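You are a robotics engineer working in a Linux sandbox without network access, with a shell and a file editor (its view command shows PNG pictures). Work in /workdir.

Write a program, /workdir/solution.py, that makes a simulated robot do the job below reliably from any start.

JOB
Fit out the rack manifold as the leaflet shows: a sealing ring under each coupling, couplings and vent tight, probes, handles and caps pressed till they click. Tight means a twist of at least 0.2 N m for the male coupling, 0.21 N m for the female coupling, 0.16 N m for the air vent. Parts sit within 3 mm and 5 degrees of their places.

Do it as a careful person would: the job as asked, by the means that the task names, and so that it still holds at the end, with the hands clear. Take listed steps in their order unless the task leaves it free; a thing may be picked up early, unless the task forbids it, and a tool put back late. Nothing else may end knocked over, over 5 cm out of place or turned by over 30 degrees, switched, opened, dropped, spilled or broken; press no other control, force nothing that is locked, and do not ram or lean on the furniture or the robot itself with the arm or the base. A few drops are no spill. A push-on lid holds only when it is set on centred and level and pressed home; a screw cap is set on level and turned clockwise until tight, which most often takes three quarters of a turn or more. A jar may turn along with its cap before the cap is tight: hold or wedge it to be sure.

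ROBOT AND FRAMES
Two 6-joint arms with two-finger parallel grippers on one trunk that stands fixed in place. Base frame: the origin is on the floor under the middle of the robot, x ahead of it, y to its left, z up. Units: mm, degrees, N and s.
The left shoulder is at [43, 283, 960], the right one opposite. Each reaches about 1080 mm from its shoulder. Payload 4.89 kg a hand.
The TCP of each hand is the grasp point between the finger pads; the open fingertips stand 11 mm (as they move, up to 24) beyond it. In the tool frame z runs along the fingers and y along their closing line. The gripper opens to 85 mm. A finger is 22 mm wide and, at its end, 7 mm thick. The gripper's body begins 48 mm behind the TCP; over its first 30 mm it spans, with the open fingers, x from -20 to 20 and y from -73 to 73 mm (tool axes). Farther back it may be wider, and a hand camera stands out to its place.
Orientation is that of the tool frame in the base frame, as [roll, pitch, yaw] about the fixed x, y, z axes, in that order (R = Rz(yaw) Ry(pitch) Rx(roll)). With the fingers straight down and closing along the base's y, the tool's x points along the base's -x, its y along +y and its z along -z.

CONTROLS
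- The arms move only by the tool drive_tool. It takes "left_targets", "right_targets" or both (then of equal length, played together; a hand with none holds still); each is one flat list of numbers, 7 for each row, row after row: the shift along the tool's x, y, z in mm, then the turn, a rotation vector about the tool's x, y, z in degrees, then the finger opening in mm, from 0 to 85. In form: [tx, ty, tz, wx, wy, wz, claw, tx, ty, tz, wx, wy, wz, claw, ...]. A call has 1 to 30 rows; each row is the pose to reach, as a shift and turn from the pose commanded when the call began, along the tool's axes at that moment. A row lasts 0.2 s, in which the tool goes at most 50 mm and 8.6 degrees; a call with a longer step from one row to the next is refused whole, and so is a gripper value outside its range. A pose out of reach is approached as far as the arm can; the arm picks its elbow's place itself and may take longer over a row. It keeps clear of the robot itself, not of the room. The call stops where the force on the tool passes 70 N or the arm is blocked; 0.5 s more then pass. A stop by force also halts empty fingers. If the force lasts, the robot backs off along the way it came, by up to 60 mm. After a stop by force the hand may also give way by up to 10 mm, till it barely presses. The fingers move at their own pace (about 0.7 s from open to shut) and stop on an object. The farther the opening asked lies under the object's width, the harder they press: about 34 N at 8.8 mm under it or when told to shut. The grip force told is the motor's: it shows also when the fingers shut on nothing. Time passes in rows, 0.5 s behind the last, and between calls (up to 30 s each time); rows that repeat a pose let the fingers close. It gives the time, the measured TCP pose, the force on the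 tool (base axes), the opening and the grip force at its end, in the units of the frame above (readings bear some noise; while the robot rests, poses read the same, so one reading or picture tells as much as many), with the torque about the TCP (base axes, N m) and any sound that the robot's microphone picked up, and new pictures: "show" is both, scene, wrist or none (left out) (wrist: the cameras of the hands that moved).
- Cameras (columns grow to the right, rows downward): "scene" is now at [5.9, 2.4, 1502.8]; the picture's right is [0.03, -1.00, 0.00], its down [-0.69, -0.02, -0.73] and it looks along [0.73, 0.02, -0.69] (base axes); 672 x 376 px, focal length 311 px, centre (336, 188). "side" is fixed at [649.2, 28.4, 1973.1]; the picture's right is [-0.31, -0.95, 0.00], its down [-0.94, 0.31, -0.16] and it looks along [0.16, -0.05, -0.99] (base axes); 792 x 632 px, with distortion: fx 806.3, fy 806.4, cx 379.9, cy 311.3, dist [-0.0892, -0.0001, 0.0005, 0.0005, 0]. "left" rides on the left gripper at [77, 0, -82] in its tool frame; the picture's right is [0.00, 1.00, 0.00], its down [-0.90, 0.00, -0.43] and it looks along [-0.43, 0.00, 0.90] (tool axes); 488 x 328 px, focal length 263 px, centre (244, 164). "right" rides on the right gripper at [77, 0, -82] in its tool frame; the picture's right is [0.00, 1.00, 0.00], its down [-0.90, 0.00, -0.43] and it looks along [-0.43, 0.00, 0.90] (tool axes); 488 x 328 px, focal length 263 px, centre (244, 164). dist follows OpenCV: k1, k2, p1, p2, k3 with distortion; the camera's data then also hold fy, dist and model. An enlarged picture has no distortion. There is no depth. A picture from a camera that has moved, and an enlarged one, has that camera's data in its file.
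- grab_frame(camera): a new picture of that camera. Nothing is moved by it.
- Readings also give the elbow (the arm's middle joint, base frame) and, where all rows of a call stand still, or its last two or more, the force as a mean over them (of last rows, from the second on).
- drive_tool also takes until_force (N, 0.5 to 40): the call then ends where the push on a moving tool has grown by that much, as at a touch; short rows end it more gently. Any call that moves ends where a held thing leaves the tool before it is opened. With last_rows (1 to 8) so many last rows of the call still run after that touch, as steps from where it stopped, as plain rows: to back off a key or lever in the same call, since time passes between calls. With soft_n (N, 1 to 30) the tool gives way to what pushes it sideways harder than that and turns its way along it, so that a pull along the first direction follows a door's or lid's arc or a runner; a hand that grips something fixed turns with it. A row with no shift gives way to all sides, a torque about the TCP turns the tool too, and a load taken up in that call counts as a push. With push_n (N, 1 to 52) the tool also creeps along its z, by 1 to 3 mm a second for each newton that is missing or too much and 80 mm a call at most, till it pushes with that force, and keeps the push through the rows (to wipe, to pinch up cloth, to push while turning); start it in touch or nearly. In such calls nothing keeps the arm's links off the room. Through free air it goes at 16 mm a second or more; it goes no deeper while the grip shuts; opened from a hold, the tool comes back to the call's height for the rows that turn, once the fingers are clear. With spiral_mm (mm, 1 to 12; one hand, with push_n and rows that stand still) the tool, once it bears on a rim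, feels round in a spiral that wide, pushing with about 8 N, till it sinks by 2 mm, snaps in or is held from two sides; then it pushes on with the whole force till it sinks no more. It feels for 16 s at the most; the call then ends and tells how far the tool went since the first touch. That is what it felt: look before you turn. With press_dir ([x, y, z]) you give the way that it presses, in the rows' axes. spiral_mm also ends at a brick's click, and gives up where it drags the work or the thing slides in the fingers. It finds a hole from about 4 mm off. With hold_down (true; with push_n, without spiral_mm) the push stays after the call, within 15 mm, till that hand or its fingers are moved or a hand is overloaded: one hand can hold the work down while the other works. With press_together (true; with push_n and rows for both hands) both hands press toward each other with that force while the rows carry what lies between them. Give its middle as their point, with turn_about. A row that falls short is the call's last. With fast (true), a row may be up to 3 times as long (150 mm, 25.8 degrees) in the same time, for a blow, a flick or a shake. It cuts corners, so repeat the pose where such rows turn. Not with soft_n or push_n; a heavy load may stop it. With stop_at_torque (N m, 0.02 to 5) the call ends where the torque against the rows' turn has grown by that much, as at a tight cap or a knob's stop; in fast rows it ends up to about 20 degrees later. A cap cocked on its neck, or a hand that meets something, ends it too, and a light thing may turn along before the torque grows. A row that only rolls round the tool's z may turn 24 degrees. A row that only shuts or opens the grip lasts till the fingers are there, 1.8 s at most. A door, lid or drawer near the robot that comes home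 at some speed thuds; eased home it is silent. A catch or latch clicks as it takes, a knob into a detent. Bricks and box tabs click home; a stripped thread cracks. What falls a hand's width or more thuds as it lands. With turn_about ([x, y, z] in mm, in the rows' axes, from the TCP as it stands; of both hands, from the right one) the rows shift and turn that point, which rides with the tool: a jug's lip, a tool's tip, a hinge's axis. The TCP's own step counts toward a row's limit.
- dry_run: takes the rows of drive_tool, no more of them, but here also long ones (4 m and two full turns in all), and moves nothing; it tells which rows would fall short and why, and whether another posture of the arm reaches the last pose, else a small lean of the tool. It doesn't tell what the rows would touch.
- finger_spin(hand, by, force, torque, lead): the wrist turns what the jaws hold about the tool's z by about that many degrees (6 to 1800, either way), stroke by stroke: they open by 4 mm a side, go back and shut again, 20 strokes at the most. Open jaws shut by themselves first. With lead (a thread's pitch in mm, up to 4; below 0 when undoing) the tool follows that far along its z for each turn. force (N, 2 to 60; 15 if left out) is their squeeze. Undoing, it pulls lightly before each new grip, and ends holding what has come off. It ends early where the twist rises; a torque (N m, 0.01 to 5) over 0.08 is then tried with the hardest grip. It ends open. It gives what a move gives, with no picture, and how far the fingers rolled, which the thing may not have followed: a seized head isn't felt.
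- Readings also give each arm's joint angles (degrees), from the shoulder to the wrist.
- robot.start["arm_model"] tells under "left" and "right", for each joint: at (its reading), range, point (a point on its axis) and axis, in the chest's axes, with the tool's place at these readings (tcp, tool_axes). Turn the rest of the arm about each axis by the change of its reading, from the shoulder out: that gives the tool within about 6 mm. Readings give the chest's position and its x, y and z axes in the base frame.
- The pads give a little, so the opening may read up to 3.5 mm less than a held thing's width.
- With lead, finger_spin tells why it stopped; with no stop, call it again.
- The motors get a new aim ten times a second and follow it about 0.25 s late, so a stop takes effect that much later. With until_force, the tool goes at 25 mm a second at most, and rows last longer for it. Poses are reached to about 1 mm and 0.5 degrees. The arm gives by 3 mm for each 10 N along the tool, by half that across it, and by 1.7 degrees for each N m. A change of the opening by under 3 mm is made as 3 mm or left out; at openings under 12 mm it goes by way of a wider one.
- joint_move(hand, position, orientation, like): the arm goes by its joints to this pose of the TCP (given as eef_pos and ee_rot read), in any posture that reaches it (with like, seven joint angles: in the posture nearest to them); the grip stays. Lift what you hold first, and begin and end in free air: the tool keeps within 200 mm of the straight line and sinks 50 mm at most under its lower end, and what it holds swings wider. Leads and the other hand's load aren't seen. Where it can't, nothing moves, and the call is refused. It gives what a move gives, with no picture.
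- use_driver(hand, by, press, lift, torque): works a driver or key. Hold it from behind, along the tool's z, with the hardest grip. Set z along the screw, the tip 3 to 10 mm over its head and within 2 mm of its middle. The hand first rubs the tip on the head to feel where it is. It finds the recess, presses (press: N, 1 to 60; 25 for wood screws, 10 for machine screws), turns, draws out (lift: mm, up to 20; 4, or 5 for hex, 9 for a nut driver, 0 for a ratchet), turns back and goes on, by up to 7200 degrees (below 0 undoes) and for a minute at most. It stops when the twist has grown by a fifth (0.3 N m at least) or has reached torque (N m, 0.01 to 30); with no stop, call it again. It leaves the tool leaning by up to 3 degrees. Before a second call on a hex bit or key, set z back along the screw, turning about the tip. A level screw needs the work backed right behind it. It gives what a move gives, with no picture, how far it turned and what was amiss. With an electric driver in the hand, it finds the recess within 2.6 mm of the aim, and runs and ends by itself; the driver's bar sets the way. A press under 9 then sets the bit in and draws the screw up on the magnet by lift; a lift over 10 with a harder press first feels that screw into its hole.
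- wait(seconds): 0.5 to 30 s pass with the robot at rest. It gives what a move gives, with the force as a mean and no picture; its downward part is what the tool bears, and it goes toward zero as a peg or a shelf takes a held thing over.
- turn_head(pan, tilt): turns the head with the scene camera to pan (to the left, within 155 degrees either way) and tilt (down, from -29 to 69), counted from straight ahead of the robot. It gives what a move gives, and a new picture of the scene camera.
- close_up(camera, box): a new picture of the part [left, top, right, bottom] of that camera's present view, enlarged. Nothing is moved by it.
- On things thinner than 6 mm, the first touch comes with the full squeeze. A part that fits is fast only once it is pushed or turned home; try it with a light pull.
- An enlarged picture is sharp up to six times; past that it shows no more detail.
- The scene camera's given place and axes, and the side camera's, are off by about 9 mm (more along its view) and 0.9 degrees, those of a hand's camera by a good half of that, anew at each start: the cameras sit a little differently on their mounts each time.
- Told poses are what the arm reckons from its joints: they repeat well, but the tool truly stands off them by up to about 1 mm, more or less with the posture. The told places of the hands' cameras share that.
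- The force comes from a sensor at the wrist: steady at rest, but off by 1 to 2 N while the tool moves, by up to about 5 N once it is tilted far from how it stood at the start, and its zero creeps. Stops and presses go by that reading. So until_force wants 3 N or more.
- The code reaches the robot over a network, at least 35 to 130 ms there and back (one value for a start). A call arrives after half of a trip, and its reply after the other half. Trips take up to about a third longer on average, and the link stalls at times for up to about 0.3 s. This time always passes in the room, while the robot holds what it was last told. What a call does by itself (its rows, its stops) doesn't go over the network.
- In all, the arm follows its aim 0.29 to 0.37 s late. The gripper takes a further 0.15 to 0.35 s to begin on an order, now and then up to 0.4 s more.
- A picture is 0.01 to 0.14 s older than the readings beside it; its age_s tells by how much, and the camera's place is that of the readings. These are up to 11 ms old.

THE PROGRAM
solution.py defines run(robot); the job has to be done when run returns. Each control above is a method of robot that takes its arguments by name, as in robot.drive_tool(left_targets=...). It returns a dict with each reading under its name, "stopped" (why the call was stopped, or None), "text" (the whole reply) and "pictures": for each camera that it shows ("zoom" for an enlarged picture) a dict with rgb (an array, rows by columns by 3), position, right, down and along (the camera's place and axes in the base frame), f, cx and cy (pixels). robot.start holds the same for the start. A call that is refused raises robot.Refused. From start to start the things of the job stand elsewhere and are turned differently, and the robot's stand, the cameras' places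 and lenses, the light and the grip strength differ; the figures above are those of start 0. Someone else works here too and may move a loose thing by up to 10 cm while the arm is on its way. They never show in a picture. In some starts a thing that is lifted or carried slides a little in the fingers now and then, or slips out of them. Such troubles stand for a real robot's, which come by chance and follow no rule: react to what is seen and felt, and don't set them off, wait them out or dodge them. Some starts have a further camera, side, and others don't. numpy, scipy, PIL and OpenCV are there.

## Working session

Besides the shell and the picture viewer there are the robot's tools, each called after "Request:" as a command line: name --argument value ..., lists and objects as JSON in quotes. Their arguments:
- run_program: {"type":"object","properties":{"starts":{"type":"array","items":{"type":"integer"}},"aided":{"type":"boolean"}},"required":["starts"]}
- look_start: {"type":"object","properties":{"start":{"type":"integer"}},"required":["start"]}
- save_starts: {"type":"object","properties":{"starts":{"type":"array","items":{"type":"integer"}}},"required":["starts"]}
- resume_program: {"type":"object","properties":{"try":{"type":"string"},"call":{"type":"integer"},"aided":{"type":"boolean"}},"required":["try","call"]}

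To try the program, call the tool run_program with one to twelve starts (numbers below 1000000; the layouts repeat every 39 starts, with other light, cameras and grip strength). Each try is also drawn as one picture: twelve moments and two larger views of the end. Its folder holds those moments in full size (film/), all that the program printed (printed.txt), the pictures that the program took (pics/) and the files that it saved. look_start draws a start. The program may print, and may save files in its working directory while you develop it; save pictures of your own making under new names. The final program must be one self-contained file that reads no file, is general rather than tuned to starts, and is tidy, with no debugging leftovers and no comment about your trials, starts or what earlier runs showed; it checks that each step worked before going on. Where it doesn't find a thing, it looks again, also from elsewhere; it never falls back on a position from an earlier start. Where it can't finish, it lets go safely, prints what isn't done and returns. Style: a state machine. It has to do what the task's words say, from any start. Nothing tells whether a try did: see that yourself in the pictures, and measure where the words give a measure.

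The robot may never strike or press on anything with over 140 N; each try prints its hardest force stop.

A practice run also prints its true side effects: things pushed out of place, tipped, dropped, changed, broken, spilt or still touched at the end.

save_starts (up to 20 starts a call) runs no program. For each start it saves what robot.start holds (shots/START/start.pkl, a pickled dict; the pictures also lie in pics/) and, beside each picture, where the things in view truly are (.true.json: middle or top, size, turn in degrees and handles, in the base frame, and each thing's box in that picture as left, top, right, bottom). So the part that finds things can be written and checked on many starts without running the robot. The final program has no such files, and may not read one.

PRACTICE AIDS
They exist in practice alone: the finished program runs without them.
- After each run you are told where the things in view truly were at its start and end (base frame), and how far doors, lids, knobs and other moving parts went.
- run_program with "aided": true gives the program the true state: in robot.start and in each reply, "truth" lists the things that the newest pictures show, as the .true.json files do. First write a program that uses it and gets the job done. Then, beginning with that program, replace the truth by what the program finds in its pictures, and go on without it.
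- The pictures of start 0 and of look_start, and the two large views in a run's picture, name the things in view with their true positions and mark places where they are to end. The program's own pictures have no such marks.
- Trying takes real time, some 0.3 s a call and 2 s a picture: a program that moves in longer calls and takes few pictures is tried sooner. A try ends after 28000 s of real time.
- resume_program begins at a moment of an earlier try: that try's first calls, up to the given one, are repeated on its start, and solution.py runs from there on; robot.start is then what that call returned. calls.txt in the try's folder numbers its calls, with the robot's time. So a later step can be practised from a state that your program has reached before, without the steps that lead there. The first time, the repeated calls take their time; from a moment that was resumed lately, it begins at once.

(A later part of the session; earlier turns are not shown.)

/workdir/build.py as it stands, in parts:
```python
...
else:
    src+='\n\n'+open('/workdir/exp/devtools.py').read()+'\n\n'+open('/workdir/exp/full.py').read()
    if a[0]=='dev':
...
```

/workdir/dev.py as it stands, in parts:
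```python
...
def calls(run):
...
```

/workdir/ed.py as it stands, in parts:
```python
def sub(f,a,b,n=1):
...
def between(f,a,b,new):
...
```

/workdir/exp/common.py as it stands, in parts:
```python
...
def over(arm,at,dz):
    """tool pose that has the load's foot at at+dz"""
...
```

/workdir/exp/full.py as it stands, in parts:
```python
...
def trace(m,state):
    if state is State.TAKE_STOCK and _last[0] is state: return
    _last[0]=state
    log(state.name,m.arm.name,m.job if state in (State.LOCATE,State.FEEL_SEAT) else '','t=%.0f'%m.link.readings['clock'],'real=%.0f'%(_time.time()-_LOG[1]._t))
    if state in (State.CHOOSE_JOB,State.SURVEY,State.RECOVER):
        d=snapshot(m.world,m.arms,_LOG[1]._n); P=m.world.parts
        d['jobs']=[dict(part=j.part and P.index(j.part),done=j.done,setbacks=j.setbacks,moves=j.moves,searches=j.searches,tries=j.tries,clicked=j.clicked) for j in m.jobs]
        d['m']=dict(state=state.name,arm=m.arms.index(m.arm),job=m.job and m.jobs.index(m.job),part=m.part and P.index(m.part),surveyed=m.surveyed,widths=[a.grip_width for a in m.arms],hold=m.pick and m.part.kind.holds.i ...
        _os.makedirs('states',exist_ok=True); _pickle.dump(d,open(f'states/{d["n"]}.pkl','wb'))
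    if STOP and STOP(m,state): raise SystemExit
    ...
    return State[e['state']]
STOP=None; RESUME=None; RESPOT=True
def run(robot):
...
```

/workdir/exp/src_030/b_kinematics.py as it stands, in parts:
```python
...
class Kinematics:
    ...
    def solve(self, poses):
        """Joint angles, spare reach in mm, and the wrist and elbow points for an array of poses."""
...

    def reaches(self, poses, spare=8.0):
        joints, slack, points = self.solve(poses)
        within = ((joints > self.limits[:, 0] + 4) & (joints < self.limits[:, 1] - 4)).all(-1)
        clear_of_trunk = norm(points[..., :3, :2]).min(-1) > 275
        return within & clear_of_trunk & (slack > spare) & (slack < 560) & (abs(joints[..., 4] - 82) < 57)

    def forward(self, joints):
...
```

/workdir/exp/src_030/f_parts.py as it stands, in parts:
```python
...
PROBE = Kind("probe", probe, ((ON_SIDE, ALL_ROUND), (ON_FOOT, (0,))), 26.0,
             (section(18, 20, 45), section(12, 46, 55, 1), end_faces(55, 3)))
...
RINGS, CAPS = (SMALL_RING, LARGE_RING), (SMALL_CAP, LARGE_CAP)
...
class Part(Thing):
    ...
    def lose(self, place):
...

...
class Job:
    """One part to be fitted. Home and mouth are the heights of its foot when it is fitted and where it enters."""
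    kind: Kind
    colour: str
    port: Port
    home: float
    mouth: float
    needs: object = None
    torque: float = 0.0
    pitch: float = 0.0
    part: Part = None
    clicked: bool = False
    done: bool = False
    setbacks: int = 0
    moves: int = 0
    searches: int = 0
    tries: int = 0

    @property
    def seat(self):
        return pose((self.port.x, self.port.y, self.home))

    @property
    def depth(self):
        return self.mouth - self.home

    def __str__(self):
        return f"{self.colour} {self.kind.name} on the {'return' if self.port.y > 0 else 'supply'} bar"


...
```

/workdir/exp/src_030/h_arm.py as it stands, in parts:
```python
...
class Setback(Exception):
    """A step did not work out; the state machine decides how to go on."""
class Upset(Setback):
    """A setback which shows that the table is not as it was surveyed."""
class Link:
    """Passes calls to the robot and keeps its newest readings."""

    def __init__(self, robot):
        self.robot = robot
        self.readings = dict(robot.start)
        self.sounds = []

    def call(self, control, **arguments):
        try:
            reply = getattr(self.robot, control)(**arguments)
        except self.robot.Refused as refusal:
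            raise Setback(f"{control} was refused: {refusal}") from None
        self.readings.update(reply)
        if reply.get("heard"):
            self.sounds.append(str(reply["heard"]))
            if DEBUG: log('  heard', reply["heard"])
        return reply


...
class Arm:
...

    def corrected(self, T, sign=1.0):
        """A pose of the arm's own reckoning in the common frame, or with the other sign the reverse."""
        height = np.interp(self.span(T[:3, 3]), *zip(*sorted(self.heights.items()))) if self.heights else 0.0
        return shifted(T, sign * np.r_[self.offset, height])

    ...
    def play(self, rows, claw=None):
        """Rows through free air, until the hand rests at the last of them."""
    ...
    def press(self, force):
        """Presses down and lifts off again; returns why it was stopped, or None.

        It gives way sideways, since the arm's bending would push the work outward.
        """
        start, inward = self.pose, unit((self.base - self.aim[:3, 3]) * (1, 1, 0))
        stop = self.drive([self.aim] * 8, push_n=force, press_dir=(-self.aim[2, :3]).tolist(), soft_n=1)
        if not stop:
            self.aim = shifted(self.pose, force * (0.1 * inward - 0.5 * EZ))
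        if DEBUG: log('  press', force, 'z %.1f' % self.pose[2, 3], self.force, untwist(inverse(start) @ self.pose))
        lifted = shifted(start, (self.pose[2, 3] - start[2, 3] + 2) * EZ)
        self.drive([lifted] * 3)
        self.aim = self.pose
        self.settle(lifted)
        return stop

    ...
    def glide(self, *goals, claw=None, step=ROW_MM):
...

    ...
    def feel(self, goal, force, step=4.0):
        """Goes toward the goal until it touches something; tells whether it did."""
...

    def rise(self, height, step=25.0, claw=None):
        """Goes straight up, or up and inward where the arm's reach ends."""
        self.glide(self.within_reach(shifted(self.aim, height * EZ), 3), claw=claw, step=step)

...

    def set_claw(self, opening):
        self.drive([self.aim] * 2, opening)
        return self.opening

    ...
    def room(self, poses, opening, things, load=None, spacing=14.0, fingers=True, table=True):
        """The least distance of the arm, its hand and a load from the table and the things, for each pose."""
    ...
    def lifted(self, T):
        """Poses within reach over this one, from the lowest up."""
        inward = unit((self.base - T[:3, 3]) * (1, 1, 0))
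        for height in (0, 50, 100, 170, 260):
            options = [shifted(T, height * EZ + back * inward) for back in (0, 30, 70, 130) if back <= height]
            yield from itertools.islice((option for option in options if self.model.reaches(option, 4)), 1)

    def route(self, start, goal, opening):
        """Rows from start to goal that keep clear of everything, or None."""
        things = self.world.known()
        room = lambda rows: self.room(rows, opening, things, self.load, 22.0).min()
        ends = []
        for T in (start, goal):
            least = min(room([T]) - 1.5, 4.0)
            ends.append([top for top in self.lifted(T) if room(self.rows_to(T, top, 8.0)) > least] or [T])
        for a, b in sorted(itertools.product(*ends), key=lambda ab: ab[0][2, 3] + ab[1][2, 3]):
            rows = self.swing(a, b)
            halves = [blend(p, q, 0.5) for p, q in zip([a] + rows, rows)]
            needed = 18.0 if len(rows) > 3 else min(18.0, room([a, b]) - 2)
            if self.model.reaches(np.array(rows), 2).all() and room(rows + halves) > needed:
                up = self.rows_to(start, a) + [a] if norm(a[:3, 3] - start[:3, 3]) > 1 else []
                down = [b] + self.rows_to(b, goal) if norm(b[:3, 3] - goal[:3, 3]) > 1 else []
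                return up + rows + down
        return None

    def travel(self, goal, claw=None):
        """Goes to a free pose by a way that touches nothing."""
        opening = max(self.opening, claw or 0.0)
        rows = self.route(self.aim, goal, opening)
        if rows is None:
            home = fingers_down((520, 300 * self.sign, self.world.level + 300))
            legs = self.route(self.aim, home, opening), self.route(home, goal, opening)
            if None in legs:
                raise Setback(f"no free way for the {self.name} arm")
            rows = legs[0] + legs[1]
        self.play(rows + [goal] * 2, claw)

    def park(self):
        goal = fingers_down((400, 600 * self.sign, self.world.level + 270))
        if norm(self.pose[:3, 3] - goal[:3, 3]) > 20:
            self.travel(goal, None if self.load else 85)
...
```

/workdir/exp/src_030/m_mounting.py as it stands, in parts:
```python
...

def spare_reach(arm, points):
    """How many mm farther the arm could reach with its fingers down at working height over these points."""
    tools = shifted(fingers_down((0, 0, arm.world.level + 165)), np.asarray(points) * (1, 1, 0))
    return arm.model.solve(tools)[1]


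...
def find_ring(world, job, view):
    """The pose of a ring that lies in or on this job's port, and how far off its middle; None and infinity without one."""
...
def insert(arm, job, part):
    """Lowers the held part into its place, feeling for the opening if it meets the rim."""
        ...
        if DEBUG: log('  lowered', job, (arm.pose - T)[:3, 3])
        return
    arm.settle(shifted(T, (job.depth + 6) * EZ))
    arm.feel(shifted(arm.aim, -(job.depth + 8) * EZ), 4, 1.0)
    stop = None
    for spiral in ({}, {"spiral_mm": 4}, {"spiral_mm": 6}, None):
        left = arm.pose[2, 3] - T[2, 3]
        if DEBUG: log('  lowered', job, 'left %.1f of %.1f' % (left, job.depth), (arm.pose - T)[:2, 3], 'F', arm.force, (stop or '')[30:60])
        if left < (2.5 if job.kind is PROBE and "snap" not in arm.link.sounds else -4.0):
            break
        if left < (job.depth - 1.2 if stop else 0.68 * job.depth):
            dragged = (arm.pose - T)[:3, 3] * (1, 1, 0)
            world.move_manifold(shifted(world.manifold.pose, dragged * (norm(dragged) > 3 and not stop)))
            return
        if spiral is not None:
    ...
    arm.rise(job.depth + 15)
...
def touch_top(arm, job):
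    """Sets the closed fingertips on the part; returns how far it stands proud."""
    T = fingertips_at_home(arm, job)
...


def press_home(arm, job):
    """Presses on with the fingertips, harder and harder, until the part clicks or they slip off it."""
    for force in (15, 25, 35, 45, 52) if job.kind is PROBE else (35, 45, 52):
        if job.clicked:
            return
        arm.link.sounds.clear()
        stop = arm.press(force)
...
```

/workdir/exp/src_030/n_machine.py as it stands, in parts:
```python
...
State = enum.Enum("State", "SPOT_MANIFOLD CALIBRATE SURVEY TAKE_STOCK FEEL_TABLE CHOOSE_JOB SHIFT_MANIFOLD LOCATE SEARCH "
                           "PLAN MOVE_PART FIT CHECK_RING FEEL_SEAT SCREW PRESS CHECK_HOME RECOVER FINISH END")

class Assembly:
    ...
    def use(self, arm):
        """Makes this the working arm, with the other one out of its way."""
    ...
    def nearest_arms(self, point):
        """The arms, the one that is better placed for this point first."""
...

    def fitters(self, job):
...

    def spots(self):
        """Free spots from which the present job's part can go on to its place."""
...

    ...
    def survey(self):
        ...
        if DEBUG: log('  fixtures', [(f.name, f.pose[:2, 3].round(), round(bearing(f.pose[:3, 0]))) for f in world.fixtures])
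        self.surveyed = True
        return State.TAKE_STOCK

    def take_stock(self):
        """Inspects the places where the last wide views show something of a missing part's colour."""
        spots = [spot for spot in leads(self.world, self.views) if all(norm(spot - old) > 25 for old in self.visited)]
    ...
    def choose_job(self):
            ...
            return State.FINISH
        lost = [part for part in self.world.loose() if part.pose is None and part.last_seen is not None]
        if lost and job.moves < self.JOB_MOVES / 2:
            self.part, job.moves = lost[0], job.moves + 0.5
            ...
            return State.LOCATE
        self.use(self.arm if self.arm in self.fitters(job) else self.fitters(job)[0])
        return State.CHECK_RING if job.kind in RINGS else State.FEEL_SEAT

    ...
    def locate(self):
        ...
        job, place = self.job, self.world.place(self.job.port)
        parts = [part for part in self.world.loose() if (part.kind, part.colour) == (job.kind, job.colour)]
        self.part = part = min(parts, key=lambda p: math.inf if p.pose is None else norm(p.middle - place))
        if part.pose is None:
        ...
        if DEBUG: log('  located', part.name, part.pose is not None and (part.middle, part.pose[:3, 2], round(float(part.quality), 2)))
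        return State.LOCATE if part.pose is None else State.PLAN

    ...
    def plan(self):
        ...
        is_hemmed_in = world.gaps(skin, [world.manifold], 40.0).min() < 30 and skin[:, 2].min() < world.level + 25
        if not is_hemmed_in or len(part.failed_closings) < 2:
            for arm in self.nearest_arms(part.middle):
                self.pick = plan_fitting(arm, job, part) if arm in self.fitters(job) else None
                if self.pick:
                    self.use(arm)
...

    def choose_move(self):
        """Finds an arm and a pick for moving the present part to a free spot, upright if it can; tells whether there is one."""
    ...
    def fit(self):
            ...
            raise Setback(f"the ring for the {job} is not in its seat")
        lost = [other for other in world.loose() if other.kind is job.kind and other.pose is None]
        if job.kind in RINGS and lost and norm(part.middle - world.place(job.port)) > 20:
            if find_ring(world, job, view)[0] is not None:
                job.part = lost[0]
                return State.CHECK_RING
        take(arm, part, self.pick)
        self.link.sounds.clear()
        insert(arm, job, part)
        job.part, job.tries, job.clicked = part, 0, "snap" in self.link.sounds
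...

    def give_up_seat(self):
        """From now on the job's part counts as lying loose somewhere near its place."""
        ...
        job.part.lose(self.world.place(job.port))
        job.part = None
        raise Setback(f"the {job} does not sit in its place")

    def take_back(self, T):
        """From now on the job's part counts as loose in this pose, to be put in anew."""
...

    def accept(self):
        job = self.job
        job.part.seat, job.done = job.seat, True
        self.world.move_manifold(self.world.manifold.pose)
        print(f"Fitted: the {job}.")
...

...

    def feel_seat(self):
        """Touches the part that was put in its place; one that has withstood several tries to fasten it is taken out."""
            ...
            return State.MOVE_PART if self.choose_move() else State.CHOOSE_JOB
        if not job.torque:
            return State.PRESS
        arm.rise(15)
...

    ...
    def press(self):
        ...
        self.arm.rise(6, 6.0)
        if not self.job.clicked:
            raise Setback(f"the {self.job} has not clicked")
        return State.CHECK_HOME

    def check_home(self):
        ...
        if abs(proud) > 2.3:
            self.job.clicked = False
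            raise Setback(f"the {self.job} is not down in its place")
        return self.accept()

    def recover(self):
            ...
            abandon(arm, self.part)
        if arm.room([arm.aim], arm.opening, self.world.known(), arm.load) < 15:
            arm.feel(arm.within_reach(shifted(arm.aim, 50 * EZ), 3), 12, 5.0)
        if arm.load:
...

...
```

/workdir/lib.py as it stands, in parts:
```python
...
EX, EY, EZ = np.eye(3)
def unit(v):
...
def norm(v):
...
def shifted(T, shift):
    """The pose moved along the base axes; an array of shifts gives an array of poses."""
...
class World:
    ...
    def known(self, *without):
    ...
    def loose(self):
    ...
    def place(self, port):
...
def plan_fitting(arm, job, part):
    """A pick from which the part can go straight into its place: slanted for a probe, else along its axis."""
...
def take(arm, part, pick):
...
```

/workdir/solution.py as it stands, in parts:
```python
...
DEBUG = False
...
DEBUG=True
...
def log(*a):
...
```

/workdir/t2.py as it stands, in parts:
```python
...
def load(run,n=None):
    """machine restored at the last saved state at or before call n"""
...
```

```bash
cd /workdir && cat > e_tmp.py <<'E'
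from ed import *
sub('src/b_kinematics.py','''    def reaches(self, poses, spare=8.0):
        joints, slack, points = self.solve(poses)
        within = ((joints > self.limits[:, 0] + 4) & (joints < self.limits[:, 1] - 4)).all(-1)
        clear_of_trunk = norm(points[..., :3, :2]).min(-1) > 275
        return within & clear_of_trunk & (slack > spare) & (slack < 560) & (abs(joints[..., 4] - 82) < 57)
''','''    def reaches(self, poses, spare=8.0, margin=4.0):
        """Whether the arm gets to these poses with so many mm of reach and so many degrees in each joint to spare."""
        joints, slack, points = self.solve(poses)
        within = ((joints > self.limits[:, 0] + margin) & (joints < self.limits[:, 1] - margin)).all(-1)
        clear_of_itself = (norm(points[..., :3, :2]).min(-1) > 271 + margin) & (abs(joints[..., 4] - 82) < 61 - margin)
        return within & clear_of_itself & (slack > spare) & (slack < 560)
''')
f='src/h_arm.py'
sub(f,'''    def corrected(self, T, sign=1.0):''','''    def inward(self, T):
        return unit((self.base - T[:3, 3]) * (1, 1, 0))

    def corrected(self, T, sign=1.0):''')
sub(f,'''        start, inward = self.pose, unit((self.base - self.aim[:3, 3]) * (1, 1, 0))
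''','''        start = self.pose
''')
sub(f,'force * (0.1 * inward - 0.5 * EZ)','force * (0.1 * self.inward(start) - 0.5 * EZ)')
between(f,'    def rise(self, height, step=25.0, claw=None):','    def set_claw(','''    def over(self, height):
        """The pose this much over the aim; where the arm's reach ends, it lies a little inward."""
        T = shifted(self.aim, height * EZ)
        return shifted(T, np.clip(3 - self.model.solve(T)[1], 0, height / 2) * self.inward(T))

    def rise(self, height, step=25.0):
        self.glide(self.over(height), step=step)

    def within_reach(self, T):
        """The pose drawn toward the arm's base until the arm reaches it."""
        poses = shifted(T, np.outer(np.arange(0, 300, 3.0), self.inward(T)))
        return poses[self.model.reaches(poses, 15).argmax()]

''')
sub(f,'''        inward = unit((self.base - T[:3, 3]) * (1, 1, 0))
        for height in (0, 50, 100, 170, 260):
            options = [shifted(T, height * EZ + back * inward) for back in (0, 30, 70, 130) if back <= height]
            yield from itertools.islice((option for option in options if self.model.reaches(option, 4)), 1)
''','''        for height in (0, 50, 100, 170, 260):
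            options = [shifted(T, height * EZ + back * self.inward(T)) for back in (0, 30, 70, 130) if back <= height]
            yield from itertools.islice((option for option in options if self.model.reaches(option, 4, 1)), 1)
''')
sub(f,'self.model.reaches(np.array(rows), 2).all()','self.model.reaches(np.array(rows), 2, 1).all()')
sub('src/n_machine.py','arm.feel(arm.within_reach(shifted(arm.aim, 50 * EZ), 3), 12, 5.0)','arm.feel(arm.over(50), 12, 5.0)')
E
cat ed.py; python3 e_tmp.py; sed -n '/def over/,/def rest/p' src/h_arm.py; cat > t30.py <<'E'
"""forces at the end of long free moves; sideways parts of rises"""
import dev,sys,glob,numpy as np
F=[]
for d in sorted(glob.glob('runs/02[47]_start*')+glob.glob('runs/03*_start*')):
    for n,name,a,r in dev.calls(d):
        if name=='drive_tool' and len(a)==1:
            h='left' if 'left_targets' in a else 'right'; t=np.reshape(a[h+'_targets'],(-1,7))
            if len(t)>=4 and np.allclose(t[-1],t[-3]) and np.linalg.norm(t[-1,:3])>1 and abs(t[-1,2]+t[0,2])>0 and not np.allclose(t[0],t[-1]): F.append((round(float(np.linalg.norm(r[h+'_ft_force'])),1),d[5:],n))
v=np.array([f[0] for f in F]); print(len(v),np.percentile(v,(50,90,99,99.9))); print(sorted(F)[::-1][:12])
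E
python3 t30.py
```

```text
def sub(f,a,b,n=1):
    f='/workdir/src/'+f.replace('.py','')+'.py' if '/' not in f else f
    s=open(f).read(); assert a in s,(f,a); assert n==0 or s.count(a)==1,(f,a,s.count(a)); open(f,'w').write(s.replace(a,b))
def between(f,a,b,new):
    f='/workdir/src/'+f.replace('.py','')+'.py' if '/' not in f else f
    s=open(f).read(); i=s.index(a); j=s.index(b,i+1) if b else len(s); open(f,'w').write(s[:i]+new+s[j:])
    def over(self, height):
        """The pose this much over the aim; where the arm's reach ends, it lies a little inward."""
        T = shifted(self.aim, height * EZ)
        return shifted(T, np.clip(3 - self.model.solve(T)[1], 0, height / 2) * self.inward(T))

    def rise(self, height, step=25.0):
        self.glide(self.over(height), step=step)

    def within_reach(self, T):
        """The pose drawn toward the arm's base until the arm reaches it."""
        poses = shifted(T, np.outer(np.arange(0, 300, 3.0), self.inward(T)))
        return poses[self.model.reaches(poses, 15).argmax()]

    def set_claw(self, opening):
        self.drive([self.aim] * 2, opening)
        return self.opening

    def rest(self):
8907 [1.2 2.3 4.  6.9]
[(26.6, '024_start27', 1101), (24.8, '030_start51', 1262), (21.8, '024_start26', 1117), (7.6, '030_start49', 886), (7.6, '030_start49', 793), (7.4, '030_start49', 982), (7.3, '030_start49', 733), (7.2, '030_start44', 647), (6.9, '030_start44', 589), (6.9, '030_start44', 534), (6.8, '030_start44', 439), (6.8, '027_start48', 479)]
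```

```bash
cd /workdir && cat > e_tmp.py <<'E'
from ed import *
sub('src/h_arm.py','''        self.play(rows + [goal] * 2, claw)

''','''        self.play(rows + [goal] * 2, claw)
        if norm(self.force) > 14:
            raise Upset(f"the {self.name} hand has come to bear on something")

''')
sub('src/f_parts.py','''    clicked: bool = False
    done: bool = False
''','''    maybe_taken: bool = False
    clicked: bool = False
    done: bool = False
''')
sub('src/m_mounting.py','''    """Sets the closed fingertips on the part; returns how far it stands proud."""''','''    """Sets the closed fingertips on the part; returns how far it stands proud, which is under ABSENT if it isn't there."""''')
sub('src/m_mounting.py','''def spare_reach(arm, points):''','''ABSENT = -3.0


def spare_reach(arm, points):''')
f='src/n_machine.py'
sub(f,'''"PLAN MOVE_PART FIT CHECK_RING FEEL_SEAT SCREW PRESS CHECK_HOME RECOVER FINISH END")''','''"PLAN MOVE_PART FIT CHECK_RING FEEL_PLACE FEEL_SEAT SCREW PRESS CHECK_HOME RECOVER FINISH END")''')
sub(f,'''        self.surveyed = True
        return State.TAKE_STOCK
''','''        self.surveyed = True
        if self.job:
            self.job.maybe_taken = True
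        return State.TAKE_STOCK
''')
sub(f,'''        lost = [part for part in self.world.loose() if part.pose is None and part.last_seen is not None]
        if lost and job.moves''','''        if job.part is None and job.maybe_taken and job.kind not in RINGS and self.missing(job) and self.fitters(job):
            return State.FEEL_PLACE
        lost = [part for part in self.world.loose() if part.pose is None and part.last_seen is not None]
        if lost and job.moves''')
sub(f,'''        self.use(self.arm if self.arm in self.fitters(job) else self.fitters(job)[0])
        return State.CHECK_RING''','''        self.use_fitter(job)
        return State.CHECK_RING''')
sub(f,'''    def spots(self):''','''    def use_fitter(self, job):
        return self.use(self.arm if self.arm in self.fitters(job) else self.fitters(job)[0])

    def candidates(self, job):
        return [part for part in self.world.loose() if (part.kind, part.colour) == (job.kind, job.colour)]

    def missing(self, job):
        return [part for part in self.candidates(job) if part.pose is None]

    def spots(self):''')
sub(f,'''        parts = [part for part in self.world.loose() if (part.kind, part.colour) == (job.kind, job.colour)]
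        self.part = part = min(parts, key=''','''        self.part = part = min(self.candidates(job), key=''')
sub(f,'''        lost = [other for other in world.loose() if other.kind is job.kind and other.pose is None]
        if job.kind in RINGS and lost and norm(part.middle - world.place(job.port)) > 20:
            if find_ring(world, job, view)[0] is not None:
                job.part = lost[0]
                return State.CHECK_RING
        take(arm, part, self.pick)
        self.link.sounds.clear()
''','''        if job.kind in RINGS and self.missing(job) and norm(part.middle - world.place(job.port)) > 20:
            if find_ring(world, job, view)[0] is not None:
                job.part = self.missing(job)[0]
                return State.CHECK_RING
        take(arm, part, self.pick)
        job.maybe_taken = True
        self.link.sounds.clear()
''')
sub(f,'''        job.part = None
        raise Setback(f"the {job} does not sit in its place")''','''        job.part, job.maybe_taken = None, False
        raise Setback(f"the {job} does not sit in its place")''')
between(f,'    def feel_seat(self):','        if not job.torque:\n            return State.PRESS','''    def feel_place(self):
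        """Feels whether a part that has gone missing sits in the job's place after all."""
        job, part = self.job, self.missing(self.job)[0]
        job.part, job.maybe_taken = part, False
        part.seat, part.pose = job.seat, self.world.manifold.pose @ job.seat
        if touch_top(self.use_fitter(job), job) < ABSENT:
            job.part = None
            part.lose(part.last_seen)
        self.arm.rise(30)
        return State.CHOOSE_JOB

    def feel_seat(self):
        """Touches the part in its place. One that stays on the rim or withstands several tries to fasten it is taken out."""
        arm, job = self.arm, self.job
        proud = touch_top(arm, job)
        if proud > job.depth - 1.2:
            arm.press(10)
            arm.rise(8, 8.0)
            proud = touch_top(arm, job)
        if proud < ABSENT:
            arm.rise(30)
            self.give_up_seat()
        if proud > job.depth - 1.2 or job.tries >= self.JOB_TRIES:
            arm.rise(30)
            self.take_back(shifted(self.world.manifold.pose @ job.seat, proud * EZ))
            job.tries, job.maybe_taken = 0, True
            return State.MOVE_PART if self.choose_move() else State.CHOOSE_JOB
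''')
sub(f,'''        if arm.room([arm.aim], arm.opening, self.world.known(), arm.load) < 15:''','''        if arm.room([arm.aim], arm.opening, self.world.known(), arm.load) < 15 or norm(arm.force) > 10:''')
sub('exp/full.py','tries=j.tries,clicked=j.clicked','tries=j.tries,clicked=j.clicked,maybe_taken=j.maybe_taken')
E
python3 e_tmp.py; python3 build.py dev; sed -n '/def choose_job/,/def shift_manifold/p;/def feel_place/,/def screw/p' src/n_machine.py; ls runs/030_start57/states | sort -n | awk '$1>1140 && $1<1200' | tr '\n' ' ';  ls runs/030_start51/states | sort -n | awk '$1>730 && $1<900' | tr '\n' ' '
```

```text
    def choose_job(self):
        self.job = job = next((job for job in self.open_jobs() if job.needs is None or job.needs.done), None)
        if job is None:
            return State.FINISH
        if job.part is None and job.maybe_taken and job.kind not in RINGS and self.missing(job) and self.fitters(job):
            return State.FEEL_PLACE
        lost = [part for part in self.world.loose() if part.pose is None and part.last_seen is not None]
        if lost and job.moves < self.JOB_MOVES / 2:
            self.part, job.moves = lost[0], job.moves + 0.5
            return State.SEARCH
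        if not all(self.fitters(other) for other in self.open_jobs()) and (job.setbacks < 3 or not self.fitters(job)):
            self.trapped = None
            return State.SHIFT_MANIFOLD
        if job.part is None:
            return State.LOCATE
        self.use_fitter(job)
        return State.CHECK_RING if job.kind in RINGS else State.FEEL_SEAT

    def shift_manifold(self):
    def feel_place(self):
        """Feels whether a part that has gone missing sits in the job's place after all."""
        job, part = self.job, self.missing(self.job)[0]
        job.part, job.maybe_taken = part, False
        part.seat, part.pose = job.seat, self.world.manifold.pose @ job.seat
        if touch_top(self.use_fitter(job), job) < ABSENT:
            job.part = None
            part.lose(part.last_seen)
        self.arm.rise(30)
        return State.CHOOSE_JOB

    def feel_seat(self):
        """Touches the part in its place. One that stays on the rim or withstands several tries to fasten it is taken out."""
        arm, job = self.arm, self.job
        proud = touch_top(arm, job)
        if proud > job.depth - 1.2:
            arm.press(10)
            arm.rise(8, 8.0)
            proud = touch_top(arm, job)
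        if proud < ABSENT:
            arm.rise(30)
            self.give_up_seat()
        if proud > job.depth - 1.2 or job.tries >= self.JOB_TRIES:
            arm.rise(30)
            self.take_back(shifted(self.world.manifold.pose @ job.seat, proud * EZ))
            job.tries, job.maybe_taken = 0, True
            return State.MOVE_PART if self.choose_move() else State.CHOOSE_JOB
        if not job.torque:
            return State.PRESS
        arm.rise(15)
        grip_in_place(arm, job, proud)
        return State.SCREW

    def screw(self):
1147.pkl 1184.pkl 86.pkl 747.pkl 791.pkl 805.pkl 807.pkl 824.pkl 866.pkl 887.pkl 
```

```bash
cd /workdir && cat > e_tmp.py <<'E'
from ed import *
sub('src/f_parts.py','    clicked: bool = False\n','')
f='src/m_mounting.py'
between(f,'def press_home(arm, job):',None,'''def press_home(arm, job):
    """Presses on with the fingertips, harder and harder, until the part clicks or they slip off it."""
    for force in (15, 25, 35, 45, 52) if job.kind is PROBE else (35, 45, 52):
        if arm.link.has_clicked or arm.press(force):
            return
''')
sub(f,'''if job.kind is PROBE and "snap" not in arm.link.sounds else''','''if job.kind is PROBE and not arm.link.has_clicked else''')
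f='src/h_arm.py'
sub(f,'''    """Passes calls to the robot and keeps its newest readings."""''','''    """Passes calls to the robot, keeps its newest readings and notes a click."""''')
sub(f,'        self.sounds = []\n','        self.has_clicked = False\n')
sub(f,'''        if reply.get("heard"):
            self.sounds.append(str(reply["heard"]))
            if DEBUG: log('  heard', reply["heard"])
''','''        self.has_clicked |= "snap" in str(reply.get("heard"))
        if DEBUG and reply.get("heard"): log('  heard', reply["heard"])
''')
f='src/n_machine.py'
sub(f,'''        job.maybe_taken = True
        self.link.sounds.clear()
        insert(arm, job, part)
        job.part, job.tries, job.clicked = part, 0, "snap" in self.link.sounds
''','''        job.maybe_taken, self.link.has_clicked = True, False
        insert(arm, job, part)
        job.part, job.tries = part, 0
''')
sub(f,'        if not self.job.clicked:\n','        if not self.link.has_clicked:\n')
sub(f,'            self.job.clicked = False\n','            self.link.has_clicked = False\n')
sub(f,'        job.part.seat, job.done = job.seat, True\n','        job.part.seat, job.done, self.link.has_clicked = job.seat, True, False\n')
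sub(f,'return State.LOCATE if part.pose is None else State.PLAN','return State.CHOOSE_JOB if part.pose is None else State.PLAN')
sub('exp/full.py','clicked=j.clicked,','')
import pickle
p='runs/030_start57/states/1184.pkl'; d=pickle.load(open(p,'rb')); print(d['m']); d['jobs'][16]['maybe_taken']=True; pickle.dump(d,open(p,'wb'))
E
python3 e_tmp.py; grep -n "sounds\|\.clicked" src/*.py exp/full.py; python3 - <<'E'
import dev,collections,glob
print(collections.Counter(repr(r.get('heard')) for d in glob.glob('runs/030_start*') for n,name,a,r in dev.calls(d) if r.get('heard')))
E
python3 build.py dev 030_start57 1184; sed -i 's/RESPOT=True/RESPOT=False/' solution.py exp/full.py
```

```text
{'state': 'CHOOSE_JOB', 'arm': 1, 'job': 16, 'part': 9, 'surveyed': True, 'widths': [15.2, 31.8], 'hold': 0}
Counter({"'snap'": 94, "'thud'": 1})
```

Request:
resume_program --try "runs/030_start57" --call 1184

```text
start 57: the program ran to its end; ended at 2397 s after 113 calls; force stops 0; side effects: none; picture: runs/031_start57/film.png
truly, at the start (base frame, mm): rack manifold middle [706.0, 76.0, 777.0], turned -153.0 degrees; small sealing ring middle [737.0, 373.0, 761.0], turned -99.0 degrees; large sealing ring middle [746.0, 427.0, 761.0], turned -99.0 degrees; small sealing ring middle [799.0, 363.0, 761.0], turned -99.0 degrees; large sealing ring middle [807.0, 417.0, 761.0], turned -99.0 degrees; male coupling middle [873.0, -119.0, 762.0], turned 103.0 degrees; small dust cap middle [944.0, -72.0, 750.0], turned 86.0 degrees; female coupling middle [933.0, 80.0, 754.0], turned -95.0 degrees; large dust cap middle [756.0, -300.0, 747.0], turned -1.0 degrees; temperature probe middle [634.0, 344.0, 749.0], turned 39.0 degrees; valve handle middle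 [648.0, 271.0, 747.0], turned -40.0 degrees; male coupling middle [925.0, 27.0, 752.0], turned -147.0 degrees; small dust cap middle [929.0, -170.0, 750.0], turned 30.0 degrees; female coupling middle [936.0, -296.0, 754.0], turned 139.0 degrees; large dust cap middle [864.0, -269.0, 757.0], turned 17.0 degrees; temperature probe middle [845.0, 343.0, 759.0], turned 128.0 degrees
truly, at the end (base frame, mm): rack manifold middle [706.0, 76.0, 777.0], turned -153.0 degrees; small sealing ring middle [712.0, 126.0, 806.0], turned -152.0 degrees; large sealing ring middle [692.0, 21.0, 806.0], turned -125.0 degrees; small sealing ring middle [750.0, 52.0, 806.0], turned -103.0 degrees; large sealing ring middle [654.0, 97.0, 806.0], turned 173.0 degrees; male coupling middle [712.0, 126.0, 825.0], turned -30.0 degrees; small dust cap middle [712.0, 126.0, 848.0], turned 79.0 degrees; female coupling middle [654.0, 97.0, 827.0], turned -7.0 degrees; large dust cap middle [654.0, 97.0, 855.0], turned -94.0 degrees; temperature probe middle [648.0, -1.0, 822.0], turned 62.0 degrees; valve handle middle [780.0, 161.0, 812.0], turned 27.0 degrees; male coupling middle [750.0, 51.0, 825.0], turned -14.0 degrees; small dust cap middle [750.0, 51.0, 848.0], turned 50.0 degrees; female coupling middle [692.0, 22.0, 827.0], turned 12.0 degrees; large dust cap middle [692.0, 22.0, 855.0], turned 57.0 degrees; temperature probe middle [609.0, 74.0, 822.0], turned -146.0 degrees
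left: [] setbacks 1
```

```bash
cd /workdir && python3 lg.py 031_start57 0 2000 | cut -c1-170; python3 build.py dev 030_start51 747 "m.jobs[10].done"
```

```text
1188 SPOT_MANIFOLD right t=2228 
1188 FEEL_PLACE right t=2228 
1191 top blue large cap s proud 9.7
1192 FEEL_SEAT right blue large cap s t=2234 
1195 top blue large cap s proud 9.6
1196 press 10 z 894.9 [0.5 2.1 9.1] [ 0.02 0.36 0.8 0.1 0.3 -0. ]
1205 top blue large cap s proud 9.5
1206 moves left False 2.3 None
1209 MOVE_PART left t=2266 
1213 pre-grasp blue large cap q 0.58 seen 1.00 moved 2.5 turn 0.0
1218 grip blue large cap width 33.7 of 32 force 29.5 tilt 0 cost 2.3 patch on pad [-6. -0. -6.] miss [0.19 0.52 0.31]
1222 SETBACK MOVE_PART blue large cap s | the blue large cap is stuck
1222 LOCATE left blue large cap s t=2286 
1228 cap end blue large cap side 1 facing 0.98 ratio 0.99
1228 located blue large cap ([655.44, 97.97, 860.14]), [0.15, 0.13, 0.98]), 0.82)
1228 moves left False 2.3 None
1228 MOVE_PART left t=2291 
1230 pre-grasp blue large cap q 0.92 seen 1.00 moved 0.5 turn 1.9
1236 grip blue large cap width 31.4 of 32 force 31.3 tilt 11 cost 2.3 patch on pad [ 6. 0. -6.] miss [-0.32 0.34 0.43]
1239 in hand blue large cap q 0.62 near 0.76 far 0.81 shift 0.5 [-0.22 -0.47 0.32] axis [ 0. -0. -0.]
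1243 in hand blue large cap q 0.71 near 0.89 far 0.93 shift 0.5 [-0.41 -0.48 0.66] axis [-0. -0. -0.]
1245 set down blue large cap True dz 0.5 F [ 0.3 0.7 -0.3] tilt 0 [605.7 241.53 765.35]
1248 LOCATE left blue large cap s t=2322 
1254 cap end blue large cap side 1 facing 0.99 ratio 1.00
1254 located blue large cap ([599.84, 239.43, 747.62]), [0., 0., 1.]), 0.97)
1254 FIT left t=2328 
1256 place blue large cap s [ 0.36 -0.51 0. ] q 0.87
1258 pre-grasp blue large cap q 0.98 seen 1.00 moved 0.3 turn 0.0
1261 grip blue large cap width 31.4 of 32 force 31.2 tilt 0 cost 0.2 patch on pad [ 0. 0. -4.5] miss [ 0.09 -0.06 0.41]
1264 in hand blue large cap q 0.81 near 0.90 far 0.94 shift 0.5 [-0.15 -0.39 0.56] axis [-0. 0. 0.]
1266 in hand blue large cap q 0.79 near 0.91 far 0.93 shift 0.5 [-0.04 -0.35 0.55] axis [-0. 0. 0.]
1270 lowered blue large cap s left 9.5 of 10.5 [ 0.34 -0.1 ] F [ 0.1 0.8 -0.1]
1273 lowered blue large cap s left 7.1 of 10.5 [-0.36 0.4 ] F [ 0. 0.8 -0.9]
1276 FEEL_SEAT left blue large cap s t=2360 
1282 top blue large cap s proud 1.4
1282 PRESS left t=2370 
1283 heard snap
1283 press 35 z 885.5 [-2.4 2.2 35.5] [ 0.14 -0.43 2. -0.1 0.3 0. ]
1289 CHECK_HOME left t=2380 
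1295 top blue large cap s proud 0.2
1296 FINISH left t=2392 
```

Request:
resume_program --try "runs/030_start51" --call 747

```text
start 51: the program ran to its end; ended at 1628 s after 101 calls; force stops 0; side effects: none; picture: runs/032_start51/film.png
truly, at the start (base frame, mm): rack manifold middle [774.0, 32.0, 777.0], turned 169.0 degrees; small sealing ring middle [670.0, 323.0, 761.0], turned -84.0 degrees; large sealing ring middle [664.0, 378.0, 761.0], turned -84.0 degrees; small sealing ring middle [731.0, 329.0, 761.0], turned -84.0 degrees; large sealing ring middle [726.0, 384.0, 761.0], turned -84.0 degrees; male coupling middle [676.0, -219.0, 752.0], turned -79.0 degrees; small dust cap middle [982.0, -309.0, 750.0], turned -22.0 degrees; female coupling middle [688.0, -143.0, 754.0], turned 99.0 degrees; large dust cap middle [732.0, -275.0, 757.0], turned 83.0 degrees; temperature probe middle [861.0, 217.0, 749.0], turned 107.0 degrees; valve handle middle [940.0, 194.0, 747.0], turned -142.0 degrees; male coupling middle [802.0, -338.0, 752.0], turned -177.0 degrees; small dust cap middle [551.0, -346.0, 750.0], turned -140.0 degrees; female coupling middle [673.0, -271.0, 754.0], turned -41.0 degrees; large dust cap middle [967.0, -259.0, 747.0], turned -168.0 degrees; temperature probe middle [677.0, 264.0, 749.0], turned -114.0 degrees
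truly, at the end (base frame, mm): rack manifold middle [751.0, 28.0, 777.0], turned 169.0 degrees; small sealing ring middle [786.0, 64.0, 806.0], turned -71.0 degrees; large sealing ring middle [707.0, -6.0, 806.0], turned -123.0 degrees; small sealing ring middle [770.0, -19.0, 806.0], turned -169.0 degrees; large sealing ring middle [723.0, 76.0, 806.0], turned -63.0 degrees; male coupling middle [786.0, 64.0, 825.0], turned -70.0 degrees; small dust cap middle [982.0, -309.0, 750.0], turned -22.0 degrees; female coupling middle [723.0, 76.0, 827.0], turned -166.0 degrees; large dust cap middle [732.0, -275.0, 757.0], turned 83.0 degrees; temperature probe middle [674.0, 85.0, 822.0], turned 170.0 degrees; valve handle middle [940.0, 194.0, 747.0], turned -142.0 degrees; male coupling middle [771.0, -19.0, 825.0], turned 17.0 degrees; small dust cap middle [551.0, -346.0, 750.0], turned -140.0 degrees; female coupling middle [707.0, -6.0, 827.0], turned 3.0 degrees; large dust cap middle [967.0, -259.0, 747.0], turned -168.0 degrees; temperature probe middle [658.0, 3.0, 822.0], turned -98.0 degrees
left: ['red handle on the return bar', 'blue handle on the supply bar', 'red small cap on the return bar'] setbacks 0
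```

```bash
cd /workdir && cat > e_tmp.py <<'E'
from ed import *
f='src/n_machine.py'
sub(f,'''        if not is_hemmed_in or len(part.failed_closings) < 2:
            for arm in self.nearest_arms(part.middle):
                self.pick = plan_fitting(arm, job, part) if arm in self.fitters(job) else None
''','''        hides_place = norm(off[:2, 3]) < 20 and job.kind not in RINGS
        if not is_hemmed_in or len(part.failed_closings) < 2:
            for arm in self.nearest_arms(part.middle):
                self.pick = plan_fitting(arm, job, part) if arm in self.fitters(job) and not hides_place else None
''')
E
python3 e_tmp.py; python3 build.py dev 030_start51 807
```

```text
(no output)
```

Request:
resume_program --try "runs/030_start51" --call 807

```text
start 51: the program ran to its end; ended at 2452 s after 578 calls; force stops 0; side effects: none; picture: runs/033_start51/film.png
truly, at the start (base frame, mm): rack manifold middle [774.0, 32.0, 777.0], turned 169.0 degrees; small sealing ring middle [670.0, 323.0, 761.0], turned -84.0 degrees; large sealing ring middle [664.0, 378.0, 761.0], turned -84.0 degrees; small sealing ring middle [731.0, 329.0, 761.0], turned -84.0 degrees; large sealing ring middle [726.0, 384.0, 761.0], turned -84.0 degrees; male coupling middle [676.0, -219.0, 752.0], turned -79.0 degrees; small dust cap middle [982.0, -309.0, 750.0], turned -22.0 degrees; female coupling middle [688.0, -143.0, 754.0], turned 99.0 degrees; large dust cap middle [732.0, -275.0, 757.0], turned 83.0 degrees; temperature probe middle [861.0, 217.0, 749.0], turned 107.0 degrees; valve handle middle [940.0, 194.0, 747.0], turned -142.0 degrees; male coupling middle [802.0, -338.0, 752.0], turned -177.0 degrees; small dust cap middle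 [551.0, -346.0, 750.0], turned -140.0 degrees; female coupling middle [673.0, -271.0, 754.0], turned -41.0 degrees; large dust cap middle [967.0, -259.0, 747.0], turned -168.0 degrees; temperature probe middle [677.0, 264.0, 749.0], turned -114.0 degrees
truly, at the end (base frame, mm): rack manifold middle [548.0, 111.0, 777.0], turned 129.0 degrees; male coupling middle [598.0, 116.0, 825.0], turned -110.0 degrees; small dust cap middle [598.0, 116.0, 848.0], turned -104.0 degrees; female coupling middle [557.0, 166.0, 827.0], turned 154.0 degrees; large dust cap middle [557.0, 166.0, 855.0], turned 45.0 degrees; temperature probe middle [525.0, 205.0, 821.0], turned 39.0 degrees; valve handle middle [646.0, 56.0, 812.0], turned -51.0 degrees; male coupling middle [533.0, 63.0, 825.0], turned -23.0 degrees; small dust cap middle [533.0, 63.0, 848.0], turned -108.0 degrees; female coupling middle [492.0, 113.0, 827.0], turned -37.0 degrees; large dust cap middle [492.0, 113.0, 855.0], turned 127.0 degrees; temperature probe middle [460.0, 152.0, 822.0], turned -143.0 degrees; valve handle middle [581.0, 3.0, 812.0], turned -50.0 degrees; air vent middle [426.0, 195.0, 826.0], turned 162.0 degrees; stock carton middle [780.0, 580.0, 770.0], turned -87.0 degrees
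left: [] setbacks 0
```

```bash
cd /workdir && ls && wc -l src/* && cat build.py && tail -5 runs/033_start51/printed.txt 2>/dev/null | cut -c1-200
```

```text
build.py
cl.py
dev.py
e_tmp.py
ed.py
exp
fake.py
fs.py
hv.py
last.py
lg.py
lib.py
namecheck.py
ortho_all.py
pics
pr.py
runs
sb.sh
shots
solution.py
src
start0
t1.py
t10.py
t11.py
t12.py
t13.py
t14.py
t15.py
t16.py
t17.py
t18.py
t19.py
t2.py
t20.py
t21.py
t22.py
t23.py
t24.py
t25.py
t26.py
t27.py
t28.py
t29.py
t3.py
t30.py
t4.py
t5.py
t6.py
t7.py
t8.py
t9.py
t_kin.py
tile.py
util_dump.py
zo.py
   105 src/a_geometry.py
    67 src/b_kinematics.py
   118 src/c_camera.py
   200 src/d_shapes.py
   248 src/e_fitting.py
   158 src/f_parts.py
   238 src/g_world.py
   362 src/h_arm.py
   270 src/j_survey.py
   261 src/k_grips.py
   145 src/l_handling.py
   255 src/m_mounting.py
   415 src/n_machine.py
  2842 total
"""build.py                -> final solution.py (debug lines stripped)
   build.py dev [RUN N] [STOP-expr] -> state machine with logging; RUN N resumes from runs/RUN/states/N.pkl
   build.py exp/x.py       -> experiment.   Always writes lib.py (sources) for offline use."""
import glob, sys, re
src=''.join(open(f).read() for f in sorted(glob.glob('/workdir/src/*.py')))
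open('/workdir/lib.py','w').write(src)
a=sys.argv[1:]
if not a:
    src=''.join(l for l in src.splitlines(True) if not l.strip().startswith('if DEBUG')).replace('DEBUG = False\n\n\n','')
    assert 'DEBUG' not in src
else:
    src+='\n\n'+open('/workdir/exp/devtools.py').read()+'\n\n'+open('/workdir/exp/full.py').read()
    if a[0]=='dev':
        a=a[1:]
        if len(a)>=2: src+=f"RESUME='/workdir/runs/{a[0]}/states/{a[1]}.pkl'\n"; a=a[2:]
        if a: src+=f"STOP=lambda m,state: {a[0]}\n"
    else: src+='\n\n'+open(a[0]).read()
open('/workdir/solution.py','w').write(src.rstrip()+'\n')
left: [] setbacks 0
```

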